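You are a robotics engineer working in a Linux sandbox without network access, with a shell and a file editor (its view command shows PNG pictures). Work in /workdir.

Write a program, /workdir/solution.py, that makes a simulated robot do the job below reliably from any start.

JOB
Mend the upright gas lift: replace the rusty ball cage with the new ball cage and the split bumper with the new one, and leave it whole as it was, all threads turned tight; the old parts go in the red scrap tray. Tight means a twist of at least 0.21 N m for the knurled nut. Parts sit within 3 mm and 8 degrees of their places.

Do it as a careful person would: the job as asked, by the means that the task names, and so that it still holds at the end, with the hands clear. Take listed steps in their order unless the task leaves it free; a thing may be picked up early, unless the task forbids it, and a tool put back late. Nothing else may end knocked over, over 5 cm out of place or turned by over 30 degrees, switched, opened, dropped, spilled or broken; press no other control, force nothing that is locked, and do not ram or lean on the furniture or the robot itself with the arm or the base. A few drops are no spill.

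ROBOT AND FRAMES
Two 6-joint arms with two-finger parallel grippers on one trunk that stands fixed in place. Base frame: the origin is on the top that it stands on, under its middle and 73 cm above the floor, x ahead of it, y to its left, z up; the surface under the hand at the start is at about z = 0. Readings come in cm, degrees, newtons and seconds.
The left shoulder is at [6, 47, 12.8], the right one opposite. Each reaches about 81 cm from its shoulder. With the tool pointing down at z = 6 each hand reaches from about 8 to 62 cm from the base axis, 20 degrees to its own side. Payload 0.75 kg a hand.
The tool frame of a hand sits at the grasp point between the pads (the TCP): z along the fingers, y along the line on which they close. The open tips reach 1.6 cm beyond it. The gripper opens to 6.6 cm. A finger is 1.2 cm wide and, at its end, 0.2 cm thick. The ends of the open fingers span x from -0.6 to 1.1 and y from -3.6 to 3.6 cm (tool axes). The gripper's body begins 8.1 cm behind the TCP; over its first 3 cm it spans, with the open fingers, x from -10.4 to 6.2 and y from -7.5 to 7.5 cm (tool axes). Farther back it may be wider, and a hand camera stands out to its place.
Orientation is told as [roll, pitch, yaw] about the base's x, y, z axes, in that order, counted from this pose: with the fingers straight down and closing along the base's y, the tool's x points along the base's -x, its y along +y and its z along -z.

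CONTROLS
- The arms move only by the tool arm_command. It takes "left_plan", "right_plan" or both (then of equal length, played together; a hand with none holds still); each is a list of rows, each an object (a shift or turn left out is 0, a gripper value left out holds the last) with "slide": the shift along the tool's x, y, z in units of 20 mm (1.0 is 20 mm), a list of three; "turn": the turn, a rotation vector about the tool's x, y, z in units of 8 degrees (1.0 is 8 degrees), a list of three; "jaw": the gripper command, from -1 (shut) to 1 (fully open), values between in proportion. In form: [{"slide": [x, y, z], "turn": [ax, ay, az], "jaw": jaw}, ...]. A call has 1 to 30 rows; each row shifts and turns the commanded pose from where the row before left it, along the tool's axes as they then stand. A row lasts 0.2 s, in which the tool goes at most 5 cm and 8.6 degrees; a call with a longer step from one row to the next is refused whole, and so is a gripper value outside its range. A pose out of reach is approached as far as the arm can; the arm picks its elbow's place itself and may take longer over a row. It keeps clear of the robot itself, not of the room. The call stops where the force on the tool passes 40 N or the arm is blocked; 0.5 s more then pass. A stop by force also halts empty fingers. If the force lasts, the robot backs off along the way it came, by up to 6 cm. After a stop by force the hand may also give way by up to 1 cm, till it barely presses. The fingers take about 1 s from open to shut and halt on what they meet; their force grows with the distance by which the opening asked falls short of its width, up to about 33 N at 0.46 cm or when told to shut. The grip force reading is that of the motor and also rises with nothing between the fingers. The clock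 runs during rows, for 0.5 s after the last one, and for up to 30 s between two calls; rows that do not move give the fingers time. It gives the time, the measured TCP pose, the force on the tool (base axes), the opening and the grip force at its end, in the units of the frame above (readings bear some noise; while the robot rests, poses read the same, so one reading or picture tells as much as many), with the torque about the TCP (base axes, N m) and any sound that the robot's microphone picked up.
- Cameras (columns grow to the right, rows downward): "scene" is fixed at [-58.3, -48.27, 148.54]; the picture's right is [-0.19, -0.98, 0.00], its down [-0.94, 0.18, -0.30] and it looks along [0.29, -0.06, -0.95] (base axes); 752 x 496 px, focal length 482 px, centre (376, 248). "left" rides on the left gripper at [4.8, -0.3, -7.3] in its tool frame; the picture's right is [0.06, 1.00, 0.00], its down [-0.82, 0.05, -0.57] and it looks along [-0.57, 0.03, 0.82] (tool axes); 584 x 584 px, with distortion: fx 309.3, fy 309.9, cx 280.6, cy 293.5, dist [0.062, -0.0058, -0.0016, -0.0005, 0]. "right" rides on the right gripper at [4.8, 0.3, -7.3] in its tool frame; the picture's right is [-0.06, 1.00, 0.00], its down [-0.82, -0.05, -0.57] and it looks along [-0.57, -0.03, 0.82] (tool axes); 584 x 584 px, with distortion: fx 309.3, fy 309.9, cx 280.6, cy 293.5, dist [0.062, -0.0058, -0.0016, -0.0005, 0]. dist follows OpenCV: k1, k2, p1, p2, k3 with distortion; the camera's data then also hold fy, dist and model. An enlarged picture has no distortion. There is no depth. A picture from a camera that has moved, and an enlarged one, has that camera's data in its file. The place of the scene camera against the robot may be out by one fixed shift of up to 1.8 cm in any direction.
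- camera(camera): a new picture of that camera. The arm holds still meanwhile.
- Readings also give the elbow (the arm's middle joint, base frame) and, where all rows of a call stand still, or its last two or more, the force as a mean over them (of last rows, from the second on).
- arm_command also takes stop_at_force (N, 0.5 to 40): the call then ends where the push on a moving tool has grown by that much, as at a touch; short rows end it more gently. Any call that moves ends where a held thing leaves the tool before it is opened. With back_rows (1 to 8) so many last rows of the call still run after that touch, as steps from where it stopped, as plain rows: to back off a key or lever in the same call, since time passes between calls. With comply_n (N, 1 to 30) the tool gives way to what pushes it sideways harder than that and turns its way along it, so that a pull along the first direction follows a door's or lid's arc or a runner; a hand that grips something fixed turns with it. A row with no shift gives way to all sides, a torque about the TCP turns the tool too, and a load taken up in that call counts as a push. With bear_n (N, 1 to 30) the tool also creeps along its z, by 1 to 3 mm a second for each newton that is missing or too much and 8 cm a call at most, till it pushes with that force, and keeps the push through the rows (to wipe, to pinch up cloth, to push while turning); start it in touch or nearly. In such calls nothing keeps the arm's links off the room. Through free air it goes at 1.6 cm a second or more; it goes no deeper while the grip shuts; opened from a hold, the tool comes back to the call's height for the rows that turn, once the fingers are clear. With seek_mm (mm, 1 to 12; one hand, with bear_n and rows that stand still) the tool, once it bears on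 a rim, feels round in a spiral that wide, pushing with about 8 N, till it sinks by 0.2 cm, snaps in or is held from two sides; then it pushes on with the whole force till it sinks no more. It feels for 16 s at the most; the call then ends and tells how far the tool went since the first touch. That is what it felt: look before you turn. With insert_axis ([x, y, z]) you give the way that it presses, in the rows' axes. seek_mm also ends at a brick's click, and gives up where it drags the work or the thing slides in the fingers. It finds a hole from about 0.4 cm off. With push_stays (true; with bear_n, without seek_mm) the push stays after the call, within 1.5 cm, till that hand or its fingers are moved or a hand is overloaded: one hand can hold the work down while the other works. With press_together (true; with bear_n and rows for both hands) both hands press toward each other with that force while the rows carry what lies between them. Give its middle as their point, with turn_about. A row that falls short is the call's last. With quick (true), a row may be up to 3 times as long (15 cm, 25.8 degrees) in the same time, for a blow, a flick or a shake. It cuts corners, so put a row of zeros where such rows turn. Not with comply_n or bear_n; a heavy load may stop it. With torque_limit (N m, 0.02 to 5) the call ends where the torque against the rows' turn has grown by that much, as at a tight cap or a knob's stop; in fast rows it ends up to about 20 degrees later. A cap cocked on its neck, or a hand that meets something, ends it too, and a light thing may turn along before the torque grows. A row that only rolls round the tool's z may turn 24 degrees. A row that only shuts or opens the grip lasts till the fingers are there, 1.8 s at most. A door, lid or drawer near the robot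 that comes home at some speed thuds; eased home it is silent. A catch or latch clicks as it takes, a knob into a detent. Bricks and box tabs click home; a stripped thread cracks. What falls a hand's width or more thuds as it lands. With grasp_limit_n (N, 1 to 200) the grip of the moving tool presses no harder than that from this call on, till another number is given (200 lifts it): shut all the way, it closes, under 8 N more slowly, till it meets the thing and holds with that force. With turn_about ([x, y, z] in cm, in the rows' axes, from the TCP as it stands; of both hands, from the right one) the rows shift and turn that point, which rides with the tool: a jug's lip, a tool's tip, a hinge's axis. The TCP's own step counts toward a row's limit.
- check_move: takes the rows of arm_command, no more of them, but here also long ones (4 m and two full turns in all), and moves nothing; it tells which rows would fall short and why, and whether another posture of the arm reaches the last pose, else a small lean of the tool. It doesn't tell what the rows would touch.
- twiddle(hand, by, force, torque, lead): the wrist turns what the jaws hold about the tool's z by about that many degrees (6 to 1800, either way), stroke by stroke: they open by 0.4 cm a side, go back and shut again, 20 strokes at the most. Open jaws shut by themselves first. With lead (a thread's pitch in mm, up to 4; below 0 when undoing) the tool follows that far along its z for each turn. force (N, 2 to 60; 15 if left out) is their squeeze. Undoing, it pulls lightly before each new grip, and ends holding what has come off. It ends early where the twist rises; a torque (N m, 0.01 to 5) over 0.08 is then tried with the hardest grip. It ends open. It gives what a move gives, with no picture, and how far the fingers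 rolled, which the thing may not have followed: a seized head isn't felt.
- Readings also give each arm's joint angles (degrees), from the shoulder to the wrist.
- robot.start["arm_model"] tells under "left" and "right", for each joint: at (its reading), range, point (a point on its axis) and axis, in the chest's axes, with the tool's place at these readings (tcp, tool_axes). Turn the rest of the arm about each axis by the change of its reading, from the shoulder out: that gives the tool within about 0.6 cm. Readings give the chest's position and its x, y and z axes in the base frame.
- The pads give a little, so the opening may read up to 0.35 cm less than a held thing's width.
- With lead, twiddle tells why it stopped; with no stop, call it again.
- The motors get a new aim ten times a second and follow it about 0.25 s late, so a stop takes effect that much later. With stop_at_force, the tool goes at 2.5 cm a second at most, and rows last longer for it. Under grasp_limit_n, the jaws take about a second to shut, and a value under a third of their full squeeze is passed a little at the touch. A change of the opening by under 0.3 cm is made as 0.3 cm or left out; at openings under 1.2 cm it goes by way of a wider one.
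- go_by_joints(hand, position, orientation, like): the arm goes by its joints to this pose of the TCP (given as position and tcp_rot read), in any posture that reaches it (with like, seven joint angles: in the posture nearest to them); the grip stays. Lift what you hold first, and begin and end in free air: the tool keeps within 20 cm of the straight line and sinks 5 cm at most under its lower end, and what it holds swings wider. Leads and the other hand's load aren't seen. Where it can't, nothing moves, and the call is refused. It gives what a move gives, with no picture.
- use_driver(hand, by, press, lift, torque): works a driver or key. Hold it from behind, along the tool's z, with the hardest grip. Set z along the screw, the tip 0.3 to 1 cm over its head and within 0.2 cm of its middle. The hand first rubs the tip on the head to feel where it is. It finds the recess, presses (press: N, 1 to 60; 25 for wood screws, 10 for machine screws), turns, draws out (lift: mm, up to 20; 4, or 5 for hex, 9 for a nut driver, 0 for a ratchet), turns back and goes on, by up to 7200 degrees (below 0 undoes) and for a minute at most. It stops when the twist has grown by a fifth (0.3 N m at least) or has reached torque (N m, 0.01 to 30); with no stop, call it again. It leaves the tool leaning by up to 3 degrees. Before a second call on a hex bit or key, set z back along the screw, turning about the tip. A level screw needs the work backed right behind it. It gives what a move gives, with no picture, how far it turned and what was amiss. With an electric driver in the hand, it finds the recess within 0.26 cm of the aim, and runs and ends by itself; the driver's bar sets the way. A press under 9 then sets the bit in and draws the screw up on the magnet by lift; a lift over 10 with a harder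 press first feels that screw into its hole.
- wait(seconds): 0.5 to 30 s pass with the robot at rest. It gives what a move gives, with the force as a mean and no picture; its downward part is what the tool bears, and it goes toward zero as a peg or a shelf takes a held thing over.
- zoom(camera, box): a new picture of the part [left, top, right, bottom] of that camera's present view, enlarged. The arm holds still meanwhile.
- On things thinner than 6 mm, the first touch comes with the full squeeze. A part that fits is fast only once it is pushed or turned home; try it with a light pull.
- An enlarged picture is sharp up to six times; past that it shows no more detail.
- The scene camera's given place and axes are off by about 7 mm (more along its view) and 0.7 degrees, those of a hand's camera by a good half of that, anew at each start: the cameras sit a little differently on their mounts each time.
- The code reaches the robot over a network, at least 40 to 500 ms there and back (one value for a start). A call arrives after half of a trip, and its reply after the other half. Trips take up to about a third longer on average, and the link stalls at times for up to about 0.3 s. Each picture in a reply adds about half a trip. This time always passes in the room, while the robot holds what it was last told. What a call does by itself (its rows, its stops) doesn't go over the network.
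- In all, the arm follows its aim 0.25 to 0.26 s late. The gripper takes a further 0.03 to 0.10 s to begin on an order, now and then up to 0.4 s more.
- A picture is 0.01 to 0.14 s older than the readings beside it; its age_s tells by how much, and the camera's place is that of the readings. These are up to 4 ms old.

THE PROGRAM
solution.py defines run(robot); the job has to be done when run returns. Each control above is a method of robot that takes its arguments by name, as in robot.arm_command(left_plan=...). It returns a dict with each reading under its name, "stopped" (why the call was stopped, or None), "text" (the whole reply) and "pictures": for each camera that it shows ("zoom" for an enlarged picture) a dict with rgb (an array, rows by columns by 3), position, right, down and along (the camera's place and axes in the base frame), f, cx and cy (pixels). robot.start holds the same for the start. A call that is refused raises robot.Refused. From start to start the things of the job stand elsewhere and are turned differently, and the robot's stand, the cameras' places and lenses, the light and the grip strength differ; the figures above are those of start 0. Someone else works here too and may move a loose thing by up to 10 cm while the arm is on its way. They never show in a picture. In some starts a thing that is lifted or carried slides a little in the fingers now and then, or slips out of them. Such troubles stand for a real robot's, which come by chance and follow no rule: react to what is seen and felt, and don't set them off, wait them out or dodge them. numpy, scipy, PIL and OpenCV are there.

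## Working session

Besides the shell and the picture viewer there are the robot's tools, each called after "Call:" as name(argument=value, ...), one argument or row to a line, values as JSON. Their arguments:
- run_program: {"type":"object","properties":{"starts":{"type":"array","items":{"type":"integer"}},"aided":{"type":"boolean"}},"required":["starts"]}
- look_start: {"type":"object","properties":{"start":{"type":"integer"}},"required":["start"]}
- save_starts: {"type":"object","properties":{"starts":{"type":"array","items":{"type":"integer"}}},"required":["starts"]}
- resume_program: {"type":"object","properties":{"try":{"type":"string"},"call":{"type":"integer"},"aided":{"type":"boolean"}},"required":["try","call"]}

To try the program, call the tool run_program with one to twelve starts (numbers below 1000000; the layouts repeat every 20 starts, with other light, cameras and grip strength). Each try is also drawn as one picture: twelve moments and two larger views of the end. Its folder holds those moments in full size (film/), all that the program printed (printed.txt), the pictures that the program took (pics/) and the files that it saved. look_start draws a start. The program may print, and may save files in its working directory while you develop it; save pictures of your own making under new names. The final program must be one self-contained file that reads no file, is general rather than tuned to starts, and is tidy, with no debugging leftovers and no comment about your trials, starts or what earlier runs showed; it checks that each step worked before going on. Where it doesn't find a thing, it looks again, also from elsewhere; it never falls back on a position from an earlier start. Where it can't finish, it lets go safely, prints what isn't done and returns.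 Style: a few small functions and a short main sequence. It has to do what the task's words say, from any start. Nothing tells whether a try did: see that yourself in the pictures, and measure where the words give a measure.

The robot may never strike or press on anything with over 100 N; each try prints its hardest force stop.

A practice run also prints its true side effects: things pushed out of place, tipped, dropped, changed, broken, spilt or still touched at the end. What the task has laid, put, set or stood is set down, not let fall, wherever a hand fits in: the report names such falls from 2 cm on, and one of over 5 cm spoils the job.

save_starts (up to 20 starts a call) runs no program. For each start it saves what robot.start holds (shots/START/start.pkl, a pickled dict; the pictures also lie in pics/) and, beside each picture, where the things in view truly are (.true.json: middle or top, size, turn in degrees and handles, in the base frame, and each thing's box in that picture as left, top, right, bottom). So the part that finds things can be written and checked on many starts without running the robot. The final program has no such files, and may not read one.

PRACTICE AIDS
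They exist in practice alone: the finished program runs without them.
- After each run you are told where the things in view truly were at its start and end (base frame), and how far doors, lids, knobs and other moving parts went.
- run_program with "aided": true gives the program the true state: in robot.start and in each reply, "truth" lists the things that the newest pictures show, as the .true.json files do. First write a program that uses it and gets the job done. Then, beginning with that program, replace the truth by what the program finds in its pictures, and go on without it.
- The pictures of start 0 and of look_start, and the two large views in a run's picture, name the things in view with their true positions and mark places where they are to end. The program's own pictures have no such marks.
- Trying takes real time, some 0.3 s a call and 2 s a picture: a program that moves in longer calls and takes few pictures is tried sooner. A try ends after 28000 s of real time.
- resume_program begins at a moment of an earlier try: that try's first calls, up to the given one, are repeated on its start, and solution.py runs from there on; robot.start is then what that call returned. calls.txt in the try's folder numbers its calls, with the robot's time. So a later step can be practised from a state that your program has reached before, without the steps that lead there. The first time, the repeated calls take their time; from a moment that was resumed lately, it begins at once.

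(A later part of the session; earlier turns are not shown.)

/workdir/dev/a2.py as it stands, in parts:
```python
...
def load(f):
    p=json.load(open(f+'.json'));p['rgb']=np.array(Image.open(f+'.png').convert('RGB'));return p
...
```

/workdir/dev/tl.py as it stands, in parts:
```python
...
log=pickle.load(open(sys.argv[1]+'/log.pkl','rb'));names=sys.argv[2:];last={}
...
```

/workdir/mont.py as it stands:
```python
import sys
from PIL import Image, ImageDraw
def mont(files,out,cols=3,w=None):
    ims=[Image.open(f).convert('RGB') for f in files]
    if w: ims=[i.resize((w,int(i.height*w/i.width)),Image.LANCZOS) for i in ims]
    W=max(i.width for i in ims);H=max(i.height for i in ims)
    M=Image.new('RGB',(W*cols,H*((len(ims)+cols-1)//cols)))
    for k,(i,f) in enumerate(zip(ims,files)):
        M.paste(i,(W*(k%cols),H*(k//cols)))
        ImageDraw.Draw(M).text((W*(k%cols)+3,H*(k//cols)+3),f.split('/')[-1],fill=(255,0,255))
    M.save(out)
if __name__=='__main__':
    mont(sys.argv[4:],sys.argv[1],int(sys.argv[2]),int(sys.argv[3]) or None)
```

View /tmp/m.png

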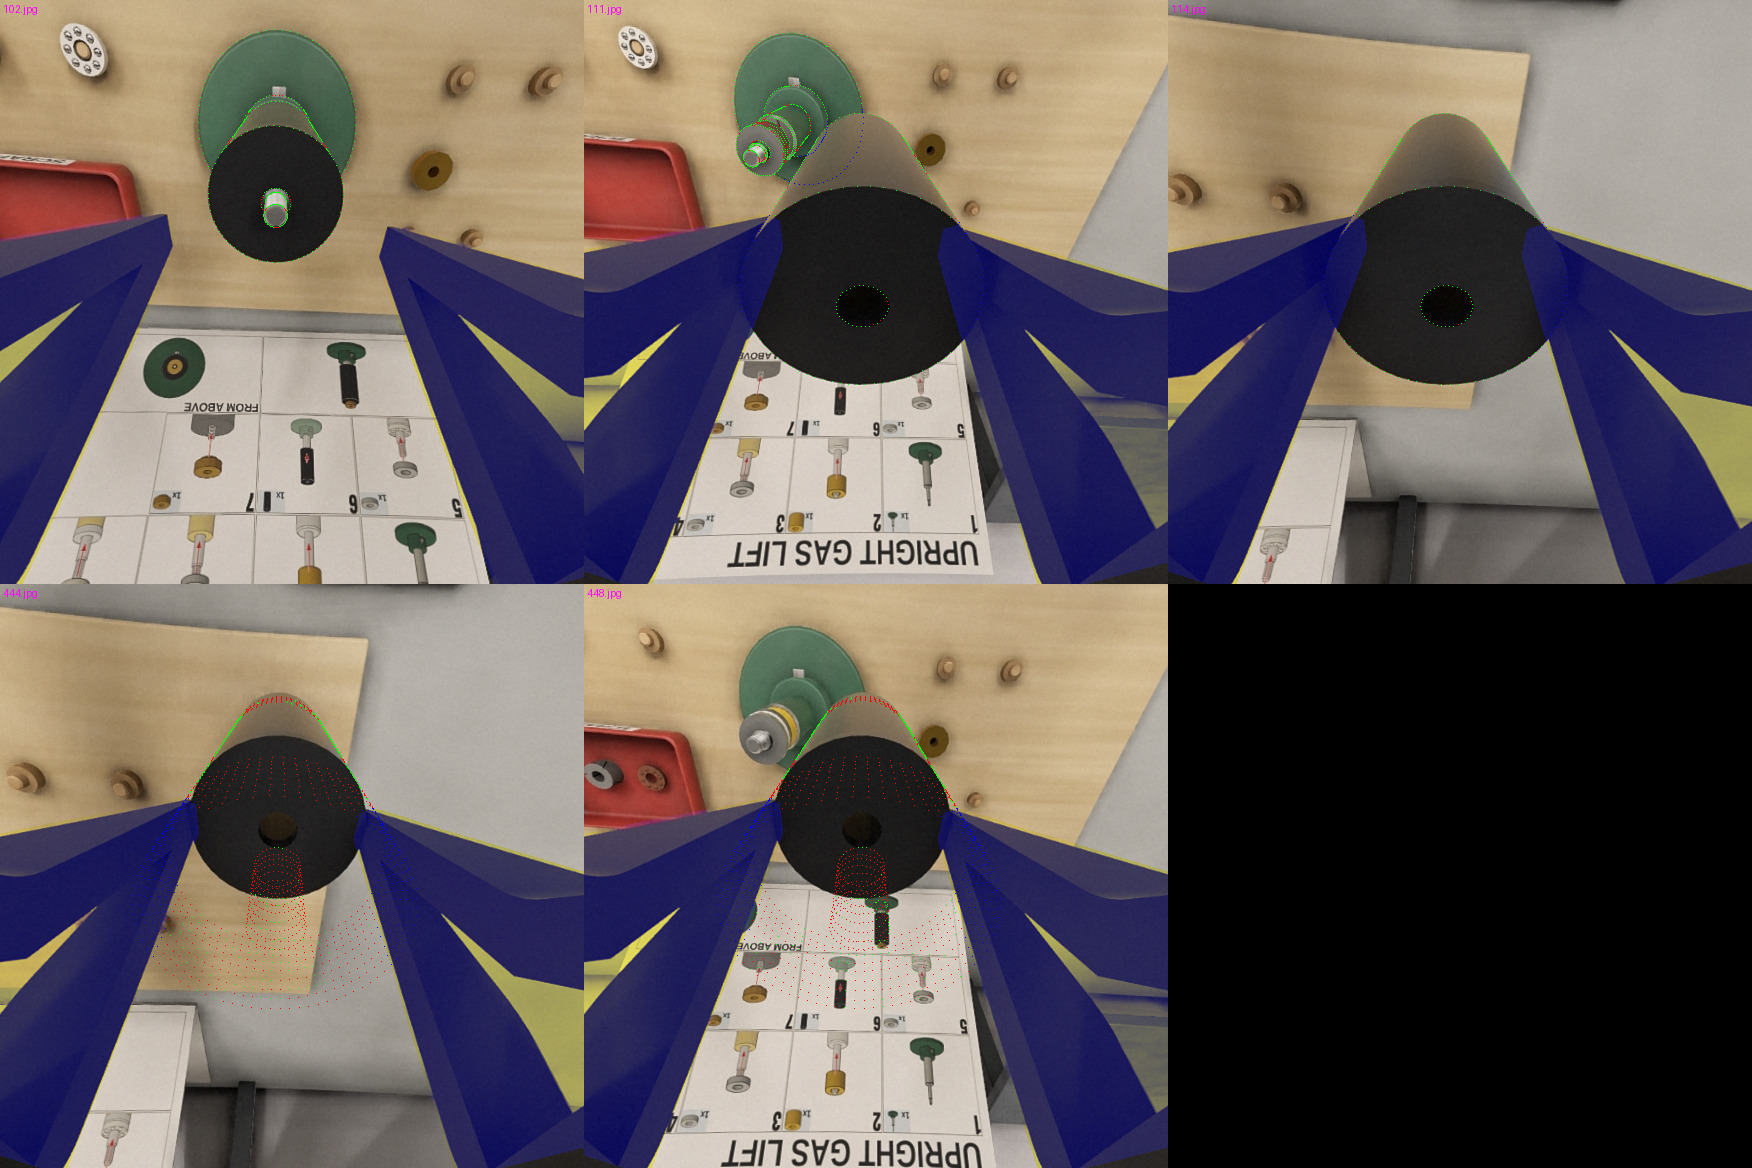

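```bash
cd /workdir && cat dev/tl.py dev/jl.py; python3 - <<'EOF'
import pickle
L=pickle.load(open('runs/019_start1/log.pkl','rb'))
for i in range(440,450):
    n,k,o=L[i]
    print(i,n,o.get('time'),o.get('left_position'),o.get('left_finger_gap'),o.get('left_grip_force'),[ (t['centre'],t['tilt']) for t in o.get('truth',[]) if t['name']=='outer tube'], o.get('stopped'))
L=pickle.load(open('runs/019_start5/log.pkl','rb'))
for i in range(106,124):
    n,k,o=L[i]
    print(i,n,o.get('time'),o.get('left_position'),o.get('left_finger_gap'),o.get('left_grip_force'),[ (t['centre'],t['tilt']) for t in o.get('truth',[]) if t['name']=='outer tube'], o.get('stopped'))
EOF
head -60 runs/019_start5/out.txt | grep -E "spotted|\(" | cut -c1-250;  awk '/STEP take_off the outer tube/{f=1} f' runs/019_start5/out.txt | cut -c1-200 | head -24
```

```text
import sys,pickle,numpy as np
log=pickle.load(open(sys.argv[1]+'/log.pkl','rb'));names=sys.argv[2:];last={}
for i,(n,k,o) in enumerate(log):
    for t in o.get('truth',[]):
        if 'centre' in t and any(x in t['name'] for x in names):
            c=np.array(t['centre'])
            if t['name'] not in last or abs(c-last[t['name']]).max()>.25:
                print(i,n,t['name'],c,t['yaw'],t['tilt'],'L',o.get('left_position'),'R',o.get('right_position'),o.get('time'));last[t['name']]=c
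import sys,pickle,numpy as np
exec(open('dev/core.py').read())
np.set_printoptions(precision=2,suppress=True,linewidth=220,floatmode='fixed',sign=' ')
log=pickle.load(open(sys.argv[1]+'/log.pkl','rb'))
class Rb: start=log[0][2]
A=Arm(Rb,'left');aim=A.angles.copy();p,R,_=A.forward(aim);last=A.angles.copy();la=aim.copy()
for i,(n,k,o) in enumerate(log[1:],1):
    if n!='arm_command' or 'left_plan' not in k: continue
    for r in k['left_plan']:
        p=p+R@np.array(r.get('slide',[0,0,0]))*2;R=R@spin(np.array(r.get('turn',[0,0,0]))*8.);aim=A.inverse(p,R,aim)
    A.read(o)
    if int(sys.argv[2])<=i<=int(sys.argv[3]): print('%3d'%i,'%2d'%len(k['left_plan']),'J' if 'jaw' in k['left_plan'][0] else ' ','daim',(aim-la)[:5],'dq',(A.angles-last)[:5],'aim-q',(aim-A.angles)[:5])
    last=A.angles.copy();la=aim.copy()
440 arm_command 624.6 [23.93, 42.91, 10.04] 6.45 0.1 [([23.6, 42.8, 6.6], 0)] None
441 arm_command 625.6 [23.88, 42.91, 10.04] 6.45 0.0 [([23.6, 42.8, 6.6], 0)] None
442 arm_command 627.3 [23.9, 42.95, 10.04] 4.95 33.1 [([23.6, 42.8, 6.6], 0)] None
443 arm_command 629.5 [23.71, 42.83, 14.4] 4.97 33.1 [([23.4, 42.6, 8.0], 1)] None
444 camera None None None None [([23.4, 42.6, 8.0], 1)] None
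445 arm_command 631.7 [23.55, 42.82, 16.22] 4.97 32.8 [([23.2, 42.6, 9.8], 1)] None
446 arm_command 634.1 [23.65, 42.77, 29.41] 4.97 32.9 [([23.2, 42.6, 23.0], 1)] None
447 arm_command 637.3 [31.24, 19.92, 29.44] 4.97 33.3 [([30.5, 19.6, 23.0], 1)] None
448 camera None None None None [([30.5, 19.6, 23.0], 1)] None
449 arm_command 639.5 [31.41, 19.89, 31.42] 4.97 33.3 [([30.7, 19.6, 24.9], 1)] None
106 arm_command 196.3 [30.63, 13.49, 16.06] 6.39 0.0 [([30.5, 14.0, 12.6], 0)] None
107 arm_command 198.1 [30.62, 13.56, 16.06] 4.96 33.2 [([30.5, 14.0, 12.6], 0)] None
108 arm_command 204.2 [30.6, 13.52, 29.52] 4.96 32.8 [([30.5, 13.9, 26.0], 0)] None
109 arm_command 206.3 [30.75, 19.23, 29.57] 4.96 32.9 [([30.6, 19.6, 26.0], 0)] None
110 camera None None None None [([30.6, 19.6, 26.0], 0)] None
111 arm_command 210.5 [23.59, 43.4, 29.6] 4.96 32.8 [([23.2, 43.4, 26.0], 1)] None
112 arm_command 213.4 [23.91, 42.98, 15.35] 0.0 25.4 [([23.4, 43.2, 6.6], 0)] stopped in row 8 (left hand): the held thing left the tool; the commanded pose is now the measured one
113 arm_command 215.1 [23.91, 42.97, 15.35] 4.0 0.1 [([23.4, 43.2, 6.6], 0)] None
114 arm_command 217.2 [24.12, 42.92, 17.84] 4.0 0.1 [([23.4, 43.2, 6.6], 0)] None
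115 arm_command 218.8 [24.29, 42.88, 22.52] 4.0 0.1 [([23.4, 43.2, 6.6], 0)] None
116 arm_command 222.7 [30.72, 13.36, 22.08] 4.0 0.1 [([23.4, 43.2, 6.6], 0)] None
117 camera None None None None [([23.4, 43.2, 6.6], 0)] None
118 arm_command 224.7 [30.84, 13.37, 24.12] 4.0 0.0 [([23.4, 43.2, 6.6], 0)] None
119 arm_command 227.8 [24.35, 30.79, 24.14] 4.0 0.1 [([23.4, 43.2, 6.6], 0)] None
120 camera None None None None [([23.4, 43.2, 6.6], 0)] None
121 arm_command 231.8 [30.89, 13.63, 23.67] 4.0 0.1 [([23.4, 43.2, 6.6], 0)] None
122 arm_command 233.1 [30.81, 13.7, 22.04] 4.0 0.0 [([23.4, 43.2, 6.6], 0)] None
123 camera None None None None [([23.4, 43.2, 6.6], 0)] None
   spotted? the new ball cage [26.41 26.7 -0.54] 0.78 tone [-0.22 -0.28 -0.34] dist 33
   spotted? the new bumper [26.52 -5.07 1.92] 0.96 tone [ 0.07 0.05 -0.61] dist 30
[('the new bumper', array([26.52, -5.07,  1.92])), ('the new ball cage', array([26.41, 26.7 , -0.54]))] (array([37.9 , -3.7 ,  4.04]), array([0., 1., 0.]))
      truth [([30.5, 14.0, 18.6], -90.0, 0)] stand [([30.5, 14.0, 10.3], -90.0, 0)]
      truth [([30.5, 14.0, 18.7], -123.0, 0)] stand [([30.5, 14.0, 10.3], -90.0, 0)]
      truth [([30.5, 14.0, 18.9], -150.0, 0)] stand [([30.5, 14.0, 10.3], -90.0, 0)]
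      truth [([30.5, 14.0, 19.0], 179.0, 0)] stand [([30.5, 14.0, 10.3], -90.0, 0)]
      truth [([30.5, 14.0, 19.1], 141.0, 0)] stand [([30.5, 14.0, 10.3], -90.0, 0)]
      truth [([30.5, 14.0, 19.2], 111.0, 0)] stand [([30.5, 14.0, 10.3], -90.0, 0)]
  #77 arm_command STOPPED stopped in row 8 (left hand): the held thing left the tool; the commanded pose is now the measured one
      truth [([30.5, 14.0, 19.3], 85.0, 0)] stand [([30.5, 14.0, 10.3], -90.0, 0)]
      truth [([32.5, 27.1, 1.9], -63.0, 1)] stand [([30.5, 14.0, 10.3], -90.0, 0)]
      truth [([30.5, 14.0, 12.6], -90.0, 0)] stand [([30.5, 14.0, 10.3], -90.0, 0)]
  #112 arm_command STOPPED stopped in row 8 (left hand): the held thing left the tool; the commanded pose is now the measured one
SETBACK #112 stopped in row 8 (left hand): the held thing left the tool; the commanded pose is now the measured one
   spotted? the outer tube [22.89 43.12 1.05] 0.91 tone [-1.36 -1.25 -0.97] dist 33
STEP take_off the outer tube
   stand [29.92 13.83 1.07] 0.88
   on top the outer tube -0.10
shut the outer tube #107 t198 l [30.23 13.85 16.01] [ 0.4 0. -0.2] gap 4.96 F [2.7, -2.0, 1.3] Mz 0.02
      truth [([30.5, 14.0, 12.6], -90.0, 0)] stand [([30.5, 14.0, 10.3], -90.0, 0)]
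      off [ 0.02 0.02 -0.06]
   held the outer tube [ 0.33 -0.07 8.92] lean [0.23 0.49] 0.98 1 0
   stand [29.96 13.8 1.02] 0.82
  #112 arm_command STOPPED stopped in row 8 (left hand): the held thing left the tool; the commanded pose is now the measured one
SETBACK #112 stopped in row 8 (left hand): the held thing left the tool; the commanded pose is now the measured one
   stand [29.93 13.87 1.02] 0.88
   on top the outer tube -3.15
STEP take_off the outer tube
   spotted? the outer tube [22.89 43.12 1.05] 0.91 tone [-1.36 -1.25 -0.97] dist 33
STEP take_off the upper washer
   stand [29.91 13.84 1.04] 0.86
   on top the upper washer 0.00
shut the upper washer #132 t247 l [30.09 13.9 18.69] [ 0.9 -0.3 -0.4] gap 2.48 F [-4.7, 5.9, 0.0] Mz 0.00
      truth [([30.5, 14.0, 15.8], -90.0, 0), ([30.5, 14.1, 17.2], -90.0, 0)] stand [([30.5, 14.0, 10.3], -90.0, 0)]
      off [-0.12 0.06 0.07]
   held the upper washer [ 0.21 -0.01 1.85] lean [-0.17 0.9 ] 0.99 1 0
   stand [29.91 13.81 1.03] 0.86
   on top the rusty ball cage 0.17
   held the upper washer [ 0.22 -0.01 1.84] lean [-0.31 0.9 ] 0.98 1 0
```

```bash
cd /workdir && for s in 2 7; do echo == $s; grep -E "^\[\(" runs/019_start$s/out.txt | cut -c1-250; grep -B4 -A4 "is not where" runs/019_start$s/out.txt | cut -c1-200; done; python3 mont.py /tmp/m.png 3 584 runs/019_start5/dbg/{015,016,017,018,019,020,021,022,023,024,025,026,027,028,029,030,031,032}.jpg 2>/dev/null; ls runs/019_start5/dbg | head -20 | tr '\n' ' '
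```

```text
== 2
[('the new bumper', array([26.67, -5.7 ,  1.94])), ('the new ball cage', array([27.1 , 26.27, -0.72]))] (array([35.48, -3.59,  4.17]), array([0.15, 0.99, 0.  ]))
   on top the lower washer 0.05
STEP put_on the new ball cage
   spotted? the new ball cage [27.78 26.84 -1.07] 0.66 tone [-0.25 -0.34 -0.4 ] dist 15
   spotted? the new ball cage [28.1 26.82 -1.09] 0.51 tone [-0.37 -0.46 -0.51] dist 13
SETBACK #349 the new ball cage is not where it was
STEP put_on the new ball cage
   spotted? the new ball cage [39.17 26.24 -1.11] 0.71 tone [-0.46 -0.53 -0.6 ] dist 33
   spotted? the new ball cage [26.48 0.44 1.48] 0.88 tone [0.03 0.13 0.36] dist 38
   spotted? the new ball cage [26.43 0.63 1.91] 0.95 tone [0.06 0.15 0.38] dist 14
== 7
[('the new bumper', array([25.83, -5.77,  1.86])), ('the new ball cage', array([26.13, 26.21, -0.46]))] (array([37.3 , -4.6 ,  4.03]), array([-0.02,  1.  ,  0.  ]))
STEP put_on the lower washer
   spotted? the lower washer [30.95 35.39 1.15] 0.94 tone [-0.47 -0.36 -0.12] dist 14
   spotted? the lower washer [31.03 35.36 1.08] 0.07 tone [-0.04 -0.05 -0.06] dist 11
   spotted? the lower washer [36.52 37.39 1.16] 0.96 tone [-0.6 -0.49 -0.27] dist 15
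SETBACK #283 the lower washer is not where it was
STEP put_on the lower washer
   spotted? the lower washer [36.54 37.42 1.17] 0.97 tone [-0.51 -0.4 -0.16] dist 14
   spotted? the lower washer [36.53 37.42 1.15] 0.91 tone [-0.46 -0.35 -0.11] dist 11
shut the lower washer #295 t436 l [36.65 37.33 2.9 ] [ -0.2 0.7 -30.1] gap 2.30 F [-4.8, 1.0, 1.0] Mz 0.04
--
   stand [29.43 13.24 0.95] 0.74
   on top the lower washer 0.15
STEP put_on the new ball cage
   spotted? the new ball cage [26.76 26.43 -0.91] 0.52 tone [-0.24 -0.32 -0.38] dist 15
SETBACK #327 the new ball cage is not where it was
STEP put_on the new ball cage
   spotted? the new ball cage [26.23 26.12 -0.86] 0.75 tone [-0.24 -0.31 -0.37] dist 33
   spotted? the new ball cage [26.75 26.52 -1.04] 0.50 tone [-0.24 -0.32 -0.39] dist 14
SETBACK #336 the new ball cage is not where it was
STEP put_on the new ball cage
   spotted? the new ball cage [26.67 32.68 -1.36] 0.74 tone [-0.22 -0.3 -0.36] dist 33
   spotted? the new ball cage [26.37 31.47 -0.92] 0.44 tone [-0.33 -0.45 -0.54] dist 14
SETBACK #345 the new ball cage is not where it was
STEP put_on the new ball cage
   spotted? the new ball cage [26.35 26.07 -1.18] 0.71 tone [-0.22 -0.28 -0.34] dist 33
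   spotted? the new ball cage [38.2 25.93 -1.38] 0.71 tone [-0.36 -0.43 -0.49] dist 32
   spotted? the new ball cage [25.41 -0.06 1.43] 0.88 tone [0.07 0.17 0.4 ] dist 38
001.jpg 004.jpg 005.jpg 007.jpg 009.jpg 011.jpg 013.jpg 017.jpg 018.jpg 020.jpg 022.jpg 024.jpg 027.jpg 033.jpg 034.jpg 042.jpg 048.jpg 055.jpg 064.jpg 071.jpg 
```

```bash
cd /workdir && python3 - <<'EOF'
import re,glob,collections,numpy as np
np.set_printoptions(precision=2,suppress=True,linewidth=200,floatmode='fixed',sign=' ')
D=collections.defaultdict(list)
for f in sorted(glob.glob('runs/01[5-9]_*/out.txt')):
    for l in open(f):
        m=re.match(r'\s+spotted\? (.*?) \[(.*?)\] ([\d.]+) tone \[(.*?)\] dist (\d+)',l)
        if m: D[m[1]].append((f[5:-8],np.array(m[2].split(),float),float(m[3]),np.array(m[4].split(),float),int(m[5])))
for n,v in D.items():
    print('==',n,len(v))
    good=[x for x in v if x[2]>.7 and x[1][2]>0.3]
    for lo,hi in((0,13),(13,25),(25,99)):
        g=[x for x in good if lo<=x[4]<hi]
        if not g: continue
        t=np.array([x[3] for x in g]); h=np.c_[t.mean(1),np.diff(t,axis=1)]
        print('  dist',lo,hi,'n',len(g),'med',np.median(h,0),'min',h.min(0),'max',h.max(0),'match min',min(x[2] for x in g),'z',min(x[1][2] for x in g),max(x[1][2] for x in g))
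    bad=[x for x in v if not (x[2]>.7 and x[1][2]>0.3)]
    for x in bad[:40]: print('     bad',x[0],x[1],x[2],np.r_[x[3].mean(),np.diff(x[3])],x[4])
EOF
```

```text
== the new bumper 84
  dist 0 13 n 10 med [-0.16 -0.04 -0.77] min [-0.32 -0.07 -0.81] max [-0.03 -0.02 -0.65] match min 0.95 z 1.27 2.26
  dist 13 25 n 44 med [-0.12 -0.03 -0.75] min [-0.39 -0.07 -0.84] max [ 0.11  0.00 -0.59] match min 0.93 z 0.97 2.2
  dist 25 99 n 25 med [-0.11 -0.02 -0.68] min [-0.18 -0.06 -0.70] max [ 0.08  0.00 -0.06] match min 0.72 z 0.48 1.94
     bad 016_start0 [27.11 27.33 -2.03] 0.74 [-0.38 -0.08 -0.09] 35
     bad 016_start4 [ 25.85  33.01   0.22] 0.71 [-0.38 -0.08 -0.03] 31
     bad 018_start0 [27.20 20.77 -2.49] 0.73 [-0.30 -0.06 -0.06] 36
     bad 019_start6 [26.97 33.40 -0.48] 0.74 [-0.19 -0.07 -0.06] 33
     bad 019_start7 [26.57 26.05 -2.82] 0.75 [-0.29 -0.06 -0.05] 35
== the new ball cage 91
  dist 0 13 n 18 med [ 0.23  0.10  0.24] min [ 0.13  0.09  0.22] max [ 0.38  0.12  0.26] match min 0.91 z 1.74 2.11
  dist 13 25 n 18 med [ 0.32  0.11  0.25] min [ 0.20  0.09  0.23] max [ 0.38  0.12  0.26] match min 0.88 z 1.74 2.14
  dist 25 99 n 24 med [ 0.20  0.10  0.24] min [-0.37 -0.04 -0.03] max [ 0.32  0.11  0.26] match min 0.71 z 0.94 2.34
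     bad 016_start8 [27.40 32.85 -0.85] 0.71 [-0.24 -0.07 -0.05] 33
     bad 017_start8 [ 39.15  32.78   0.81] 0.7 [-0.15 -0.02 -0.03] 36
     bad 018_start0 [27.42 27.36 -1.54] 0.7 [-0.38 -0.09 -0.07] 35
     bad 019_start2 [27.10 26.27 -0.72] 0.74 [-0.28 -0.08 -0.06] 34
     bad 019_start2 [27.78 26.84 -1.07] 0.66 [-0.33 -0.09 -0.06] 15
     bad 019_start2 [28.10 26.82 -1.09] 0.51 [-0.45 -0.09 -0.05] 13
     bad 019_start2 [39.17 26.24 -1.11] 0.71 [-0.53 -0.07 -0.07] 33
     bad 019_start5 [26.41 26.70 -0.54] 0.78 [-0.28 -0.06 -0.06] 33
     bad 019_start5 [27.02 27.13 -1.19] 0.56 [-0.35 -0.09 -0.06] 15
     bad 019_start5 [27.21 27.03 -1.08] 0.47 [-0.44 -0.08 -0.05] 12
     bad 019_start5 [38.30 33.14 -0.56] 0.72 [-0.45 -0.07 -0.04] 32
     bad 019_start5 [39.10 32.97 -1.20] 0.52 [-0.41 -0.11 -0.09] 15
     bad 019_start5 [38.32 33.20 -0.55] 0.79 [-0.41 -0.06 -0.04] 32
     bad 019_start5 [39.02 32.98 -0.74] 0.53 [-0.49 -0.11 -0.08] 15
     bad 019_start5 [38.33 33.15 -0.77] 0.76 [-0.46 -0.08 -0.04] 33
     bad 019_start5 [39.20 32.99 -1.20] 0.54 [-0.45 -0.11 -0.09] 15
     bad 019_start5 [ 55.70  24.38   0.01] 0.7 [-0.94  0.33  0.05] 48
     bad 019_start5 [38.53 26.73 -1.56] 0.71 [-0.42 -0.08 -0.06] 33
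     bad 019_start5 [38.29 33.10 -0.49] 0.76 [-0.38 -0.07 -0.04] 32
     bad 019_start5 [39.12 32.99 -0.99] 0.52 [-0.52 -0.10 -0.08] 15
     bad 019_start5 [38.44 26.81 -1.03] 0.77 [-0.53 -0.07 -0.07] 32
     bad 019_start5 [36.74 -8.04  1.21] 0.12 [-0.59 -0.61  0.20] 14
     bad 019_start6 [27.38 33.52 -0.93] 0.72 [-0.18 -0.08 -0.05] 34
     bad 019_start7 [26.13 26.21 -0.46] 0.73 [-0.28 -0.07 -0.06] 32
     bad 019_start7 [26.76 26.43 -0.91] 0.52 [-0.31 -0.08 -0.06] 15
     bad 019_start7 [26.23 26.12 -0.86] 0.75 [-0.31 -0.07 -0.06] 33
     bad 019_start7 [26.75 26.52 -1.04] 0.5 [-0.32 -0.08 -0.07] 14
     bad 019_start7 [26.67 32.68 -1.36] 0.74 [-0.29 -0.08 -0.06] 33
     bad 019_start7 [26.37 31.47 -0.92] 0.44 [-0.44 -0.12 -0.09] 14
     bad 019_start7 [26.35 26.07 -1.18] 0.71 [-0.28 -0.06 -0.06] 33
     bad 019_start7 [38.20 25.93 -1.38] 0.71 [-0.43 -0.07 -0.06] 32
== the rusty ball cage 65
  dist 0 13 n 21 med [-0.65 -0.32 -0.01] min [-0.79 -0.33 -0.02] max [-0.56 -0.30  0.01] match min 0.94 z 0.9 1.3
  dist 13 25 n 44 med [-0.60 -0.32 -0.01] min [-0.76 -0.34 -0.03] max [-0.44 -0.31  0.02] match min 0.91 z 0.89 1.69
== the split bumper 63
  dist 0 13 n 2 med [-0.35  0.09  0.23] min [-0.38  0.09  0.22] max [-0.32  0.09  0.25] match min 0.97 z 1.16 1.32
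  dist 13 25 n 61 med [-0.24  0.09  0.23] min [-0.46  0.08  0.20] max [-0.12  0.10  0.25] match min 0.95 z 0.95 1.73
== the lower washer 58
  dist 0 13 n 25 med [-0.36  0.11  0.24] min [-0.59  0.10  0.22] max [-0.22  0.12  0.26] match min 0.81 z 0.96 1.28
  dist 13 25 n 27 med [-0.34  0.11  0.24] min [-0.52  0.10  0.22] max [-0.11  0.13  0.25] match min 0.8 z 0.95 1.32
  dist 25 99 n 5 med [-0.02  0.10  0.22] min [-0.11  0.09  0.21] max [ 0.02  0.10  0.22] match min 0.9 z 0.54 0.77
     bad 019_start7 [ 31.03  35.36   1.08] 0.07 [-0.05 -0.01 -0.01] 11
== the upper washer 32
  dist 0 13 n 16 med [-0.43  0.11  0.24] min [-0.56  0.10  0.23] max [-0.34  0.13  0.25] match min 0.82 z 0.94 1.36
  dist 13 25 n 16 med [-0.39  0.11  0.24] min [-0.51  0.10  0.23] max [-0.27  0.13  0.26] match min 0.79 z 0.92 1.36
== the outer tube 43
  dist 13 25 n 31 med [-1.33  0.13  0.30] min [-1.57  0.11  0.28] max [-1.15  0.15  0.32] match min 0.71 z 0.94 1.36
  dist 25 99 n 6 med [-1.21  0.06  0.19] min [-1.28  0.04  0.17] max [-1.12  0.11  0.28] match min 0.91 z 0.63 1.05
     bad 016_start0 [ 29.90  32.81   1.08] 0.68 [-1.39  0.14  0.28] 24
     bad 016_start0 [ 29.90  32.82   1.07] 0.65 [-1.50  0.13  0.29] 24
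     bad 016_start0 [ 29.88  32.84   1.07] 0.63 [-1.49  0.13  0.29] 24
     bad 016_start0 [ 29.88  32.83   1.06] 0.66 [-1.54  0.13  0.28] 24
     bad 016_start0 [ 29.90  32.83   1.05] 0.68 [-1.43  0.13  0.29] 24
     bad 019_start2 [ 23.50  42.17   1.30] 0.66 [-1.33  0.11  0.31] 24
== the knurled nut 26
  dist 0 13 n 9 med [-1.11 -0.17 -0.76] min [-1.33 -0.20 -0.78] max [-0.98 -0.15 -0.73] match min 0.76 z 0.94 1.3
  dist 13 25 n 17 med [-1.19 -0.17 -0.77] min [-1.43 -0.20 -0.82] max [-1.01 -0.16 -0.74] match min 0.73 z 0.86 1.28
```

```bash
cd /workdir && python3 - <<'EOF'
import pickle
L=pickle.load(open('runs/019_start7/log.pkl','rb'))
print(L[577][2]['text'][:1500]); print(L[577][2]['truth'])
EOF
awk '/STEP screw_on/{f=1} f' runs/019_start7/out.txt | cut -c1-200 | head -24;  grep -B22 -A8 "sticks on" runs/019_start10/out.txt | cut -c1-200
```

```text
time: 793.4
left_position: [30.41, 13.31, 19.93]
left_tcp_rot: [-0.6, -6.6, 19.1]
left_contact_force: [-0.9, -0.2, 0.9]
left_mean force: [-0.87, -0.55, 1.01]
left_moment: [0.05, 0.1, 0.08]
left_finger_gap: 4.37
left_grip_force: 0.0
left_joint angles: [57.1, 9.6, 0.0, 83.6, -6.2, 84.8, 76.6]
left_elbow: [11.91, 37.88, 41.4]
right_position: [21.78, -34.45, 27.23]
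right_tcp_rot: [1.1, 0.2, -2.5]
right_contact_force: [-0.1, 0.3, 1.3]
right_mean force: [0.4, 0.82, 1.59]
right_moment: [-0.11, 0.02, -0.05]
right_finger_gap: 3.94
right_grip_force: 0.0
right_joint angles: [37.5, -29.4, 0.0, 109.2, 1.0, 99.7, 40.1]
right_elbow: [-1.6, -52.81, 41.91]
left joints allow a turn about the tool's z of: [250.0, -90.0]
chest position: [-0.01, -0.02, 12.81]
chest axes: [[1.0, 0.0, 0.0], [0.0, 1.0, 0.0], [0.0, 0.0, 1.0]]
[{'name': 'new bumper', 'centre': [30.6, 14.0, 14.6], 'size': [2.5, 2.5, 1.8], 'yaw': -91.0, 'tilt': 0, 'foot_top_z': [13.7, 15.5]}, {'name': 'new ball cage', 'centre': [30.5, 13.9, 16.5], 'size': [2.6, 2.6, 0.8], 'yaw': -157.0, 'tilt': 0, 'foot_top_z': [16.1, 16.9]}, {'name': 'outer tube', 'centre': [30.6, 13.9, 12.6], 'size': [5.0, 5.0, 10.8], 'yaw': -90.0, 'tilt': 0, 'foot_top_z': [7.2, 18.0]}, {'name': 'knurled nut', 'centre': [30.6, 14.0, 18.6], 'size': [3.0, 3.0, 1.3], 'yaw': -87.0, 'tilt': 0, 'foot_top_z': [18.0, 19.3]}, {'name': 'rusty ball cage', 'centre': [37.9, -3.1, 2.0], 'size': [2.6, 2.6, 0.8], 'yaw': -89.0, 'tilt': 0, 'foot_top_z': [1.6, 2.4]}, {'name': 'split bumper', 'centre': [37.8, -6.8, 2.5], 'size': [2.5, 2.5, 1.8], 'yaw': -88.0, 'tilt': 0, 'foot_top_z': [1.6, 3.4]}, {'name': 'red scrap tray', 'top': [38.5, -5.0, 1.6], 'size': [13.4, 9.4], 'yaw': -90.0}, {'name': 'piston stand', 'centre': [30.6, 14.0, 10.3], 'size': [12.0, 12.0, 18.2], 'yaw': -91.0, 'tilt': 0, 'foot_top_z': [1.2, 19.4]}, {'name': 'repair kit board', 'centre': [33.5, 14.0, 1.4], 'size': [66.0, 30.0, 2.7], 'yaw': -90.0, 'tilt': 0, 'foot_top_z': [0.0, 2.7]}, {'name': 'red scrap tray', 'centre': [38.5, -5.0, 2.7], 'size': [14.0, 10.0, 3.0], 'yaw': -90.0, 'tilt': 0, 'foot_top_z': [1.2, 4.2]}, {'name': 'gas lift leaflet', 'centre': [61.9, 14.9, 13.3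], 'size': [42.0, 19.3, 26.5], 'yaw': -90.0, 'tilt': 0, 'foot_top_z': [0.0, 26.5]}]
STEP screw_on the knurled nut
   spotted? the knurled nut [31.49 25.95 1.01] 0.94 tone [-0.81 -0.99 -1.79] dist 15
   spotted? the knurled nut [31.47 25.97 1.07] 0.96 tone [-0.67 -0.84 -1.61] dist 12
shut the knurled nut #504 t673 l [31.52 25.97 2.73] [0.3 0.3 0.1] gap 2.69 F [-0.4, 1.7, 0.0] Mz -0.11
      truth [([32.3, 26.7, 1.9], -66.0, 0)] stand [([30.5, 14.0, 10.3], -90.0, 0)]
      off [ 0.05 -0. -0.05]
   held the knurled nut [0. 0.01 1.68] lean [0.35 0.26] 0.91 1 0
   held the knurled nut [0.04 0.01 1.79] lean [-2.89 0.26] 0.94 1 0
   stand [29.44 13.21 0.98] 0.68
   held the knurled nut [0.07 0.01 1.77] lean [-3.5 0.25] 0.96 1 0
   stand [29.46 13.2 1.04] 0.91
   held the knurled nut [0.08 0.01 1.76] lean [-3.62 0.25] 0.93 1 0
   stand [29.44 13.19 1.06] 0.90
lined up 1 #517 t687 l [29.42 13.17 21.22] [ 0.5 -4. 0.3] gap 2.69 F [0.4, 0.5, -1.1] Mz -0.09
      truth [([30.5, 14.0, 20.2], -66.0, 1)] stand [([30.5, 14.0, 10.3], -90.0, 0)]
     lower 17.95 [0. 0.] [-0.02 -0.06 0.05] [1.4, -4.5, 3.2]
     lower 17.50 [0. 0.] [-0.01 0.01 0.06] [0.7, -2.5, 1.5]
   held the knurled nut [0.09 0.01 1.76] lean [-4.03 0.25] 0.97 1 0
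      truth [([30.5, 14.0, 19.4], -66.0, 0)] stand [([30.5, 14.0, 10.3], -90.0, 0)]
nut set #520 t690 l [29.4 13.19 20.38] [ 0.3 -3.6 -0. ] gap 2.69 F [0.7, -2.5, 1.5] Mz -0.04
      truth [([30.5, 14.0, 19.4], -66.0, 0)] stand [([30.5, 14.0, 10.3], -90.0, 0)]
grip nut, rise 0.80 #528 t703 l [29.44 13.11 20.55] [ -3.6 -2.5 107.2] gap 2.73 F [1.0, -2.7, 1.5] Mz 0.07
      truth [([30.5, 14.0, 19.3], 91.0, 0)] stand [([30.5, 14.0, 10.3], -90.0, 0)]
grip nut, rise 0.68 #535 t716 l [29.46 13.13 20.4 ] [ -3.1 -2.5 107.3] gap 2.73 F [1.6, -2.1, 1.7] Mz -0.01
   held the lower washer [ 0.4 -0. 1.71] lean [-0.24 0.49] 0.93 1 0
   stand [30.73 8.77 0.9 ] 0.85
   held the lower washer [0.4 0. 1.7] lean [-0.26 0.49] 0.94 1 0
   stand [30.76 8.75 0.91] 0.87
lined up 1 #385 t529 l [31.1 8.84 21.23] [ 0.2 -0.5 0.2] gap 2.48 F [-2.6, 2.7, -2.9] Mz -0.10
      truth [([30.5, 9.1, 20.0], -92.0, 1), ([32.4, 27.4, 1.5], -131.0, 0)] stand [([30.5, 9.0, 10.3], -90.0, 0)]
     lower 18.05 [0. 0.] [ 0.06 -0.14 0.1 ] [-0.6, -0.3, 2.6]
     lower 17.50 [0. 0.] [-0.01 -0.15 0.06] [5.6, -10.6, 3.6]
   held the lower washer [ 0.4 -0. 1.7] lean [-0.32 0.49] 0.95 1 0
      truth [([30.6, 8.8, 19.0], -92.0, 0), ([32.4, 27.4, 1.5], -131.0, 0)] stand [([30.5, 9.0, 10.3], -90.0, 0)]
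     lower 17.08 [0. 0.] [ 0. -0.12 0.01] [6.8, -9.8, 2.8]
     lower 16.59 [0. 0.] [ 0. -0.12 0.27] [4.7, -7.3, 4.4]
     lower 16.10 [0. 0.] [-0. -0.11 0.77] [4.1, -6.3, 11.3]
     lower 16.10 [0.12 0. ] [-0.12 -0.11 0.77] [-4.8, 5.3, 7.2]
     lower 16.10 [0. 0.12] [-0.01 -0.23 0.77] [2.8, -4.3, 14.1]
     lower 16.10 [-0.12 0. ] [ 0.11 -0.1 0.77] [-1.4, 5.2, 7.5]
     lower 16.10 [-0. -0.12] [-0.01 0.01 0.77] [-4.5, 6.7, 6.0]
     lower 16.10 [0.16 0.16] [-0.17 -0.27 0.77] [-2.3, 2.9, 7.2]
     lower 16.10 [-0.16 0.16] [ 0.14 -0.25 0.77] [6.2, -7.3, 10.4]
     lower 16.10 [-0.16 -0.16] [0.13 0.06 0.77] [-3.2, 7.1, 4.5]
     lower 16.10 [ 0.16 -0.16] [-0.16 0.01 0.76] [-6.0, 7.8, 3.6]
      truth [([30.6, 8.8, 18.3], -92.0, 0), ([32.4, 27.4, 1.5], -131.0, 0)] stand [([30.5, 9.0, 10.3], -90.0, 0)]
SETBACK #399 the lower washer sticks on the rod
STEP put_on the lower washer
   held the lower washer [ 0.4 -0. 1.71] lean [-0.56 0.49] 0.98 1 0
   stand [30.76 8.73 0.87] 0.76
   held the lower washer [0.41 0. 1.7 ] lean [-0.76 0.49] 0.91 1 0
   stand [30.77 8.75 0.9 ] 0.82
   held the lower washer [0.41 0. 1.7 ] lean [-0.77 0.5 ] 0.96 1 0
   stand [30.77 8.75 0.88] 0.80
lined up 1 #410 t553 l [31.15 8.72 20.98] [ 0.4 -0.8 0.5] gap 2.48 F [1.4, 0.2, 0.2] Mz -0.11
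```

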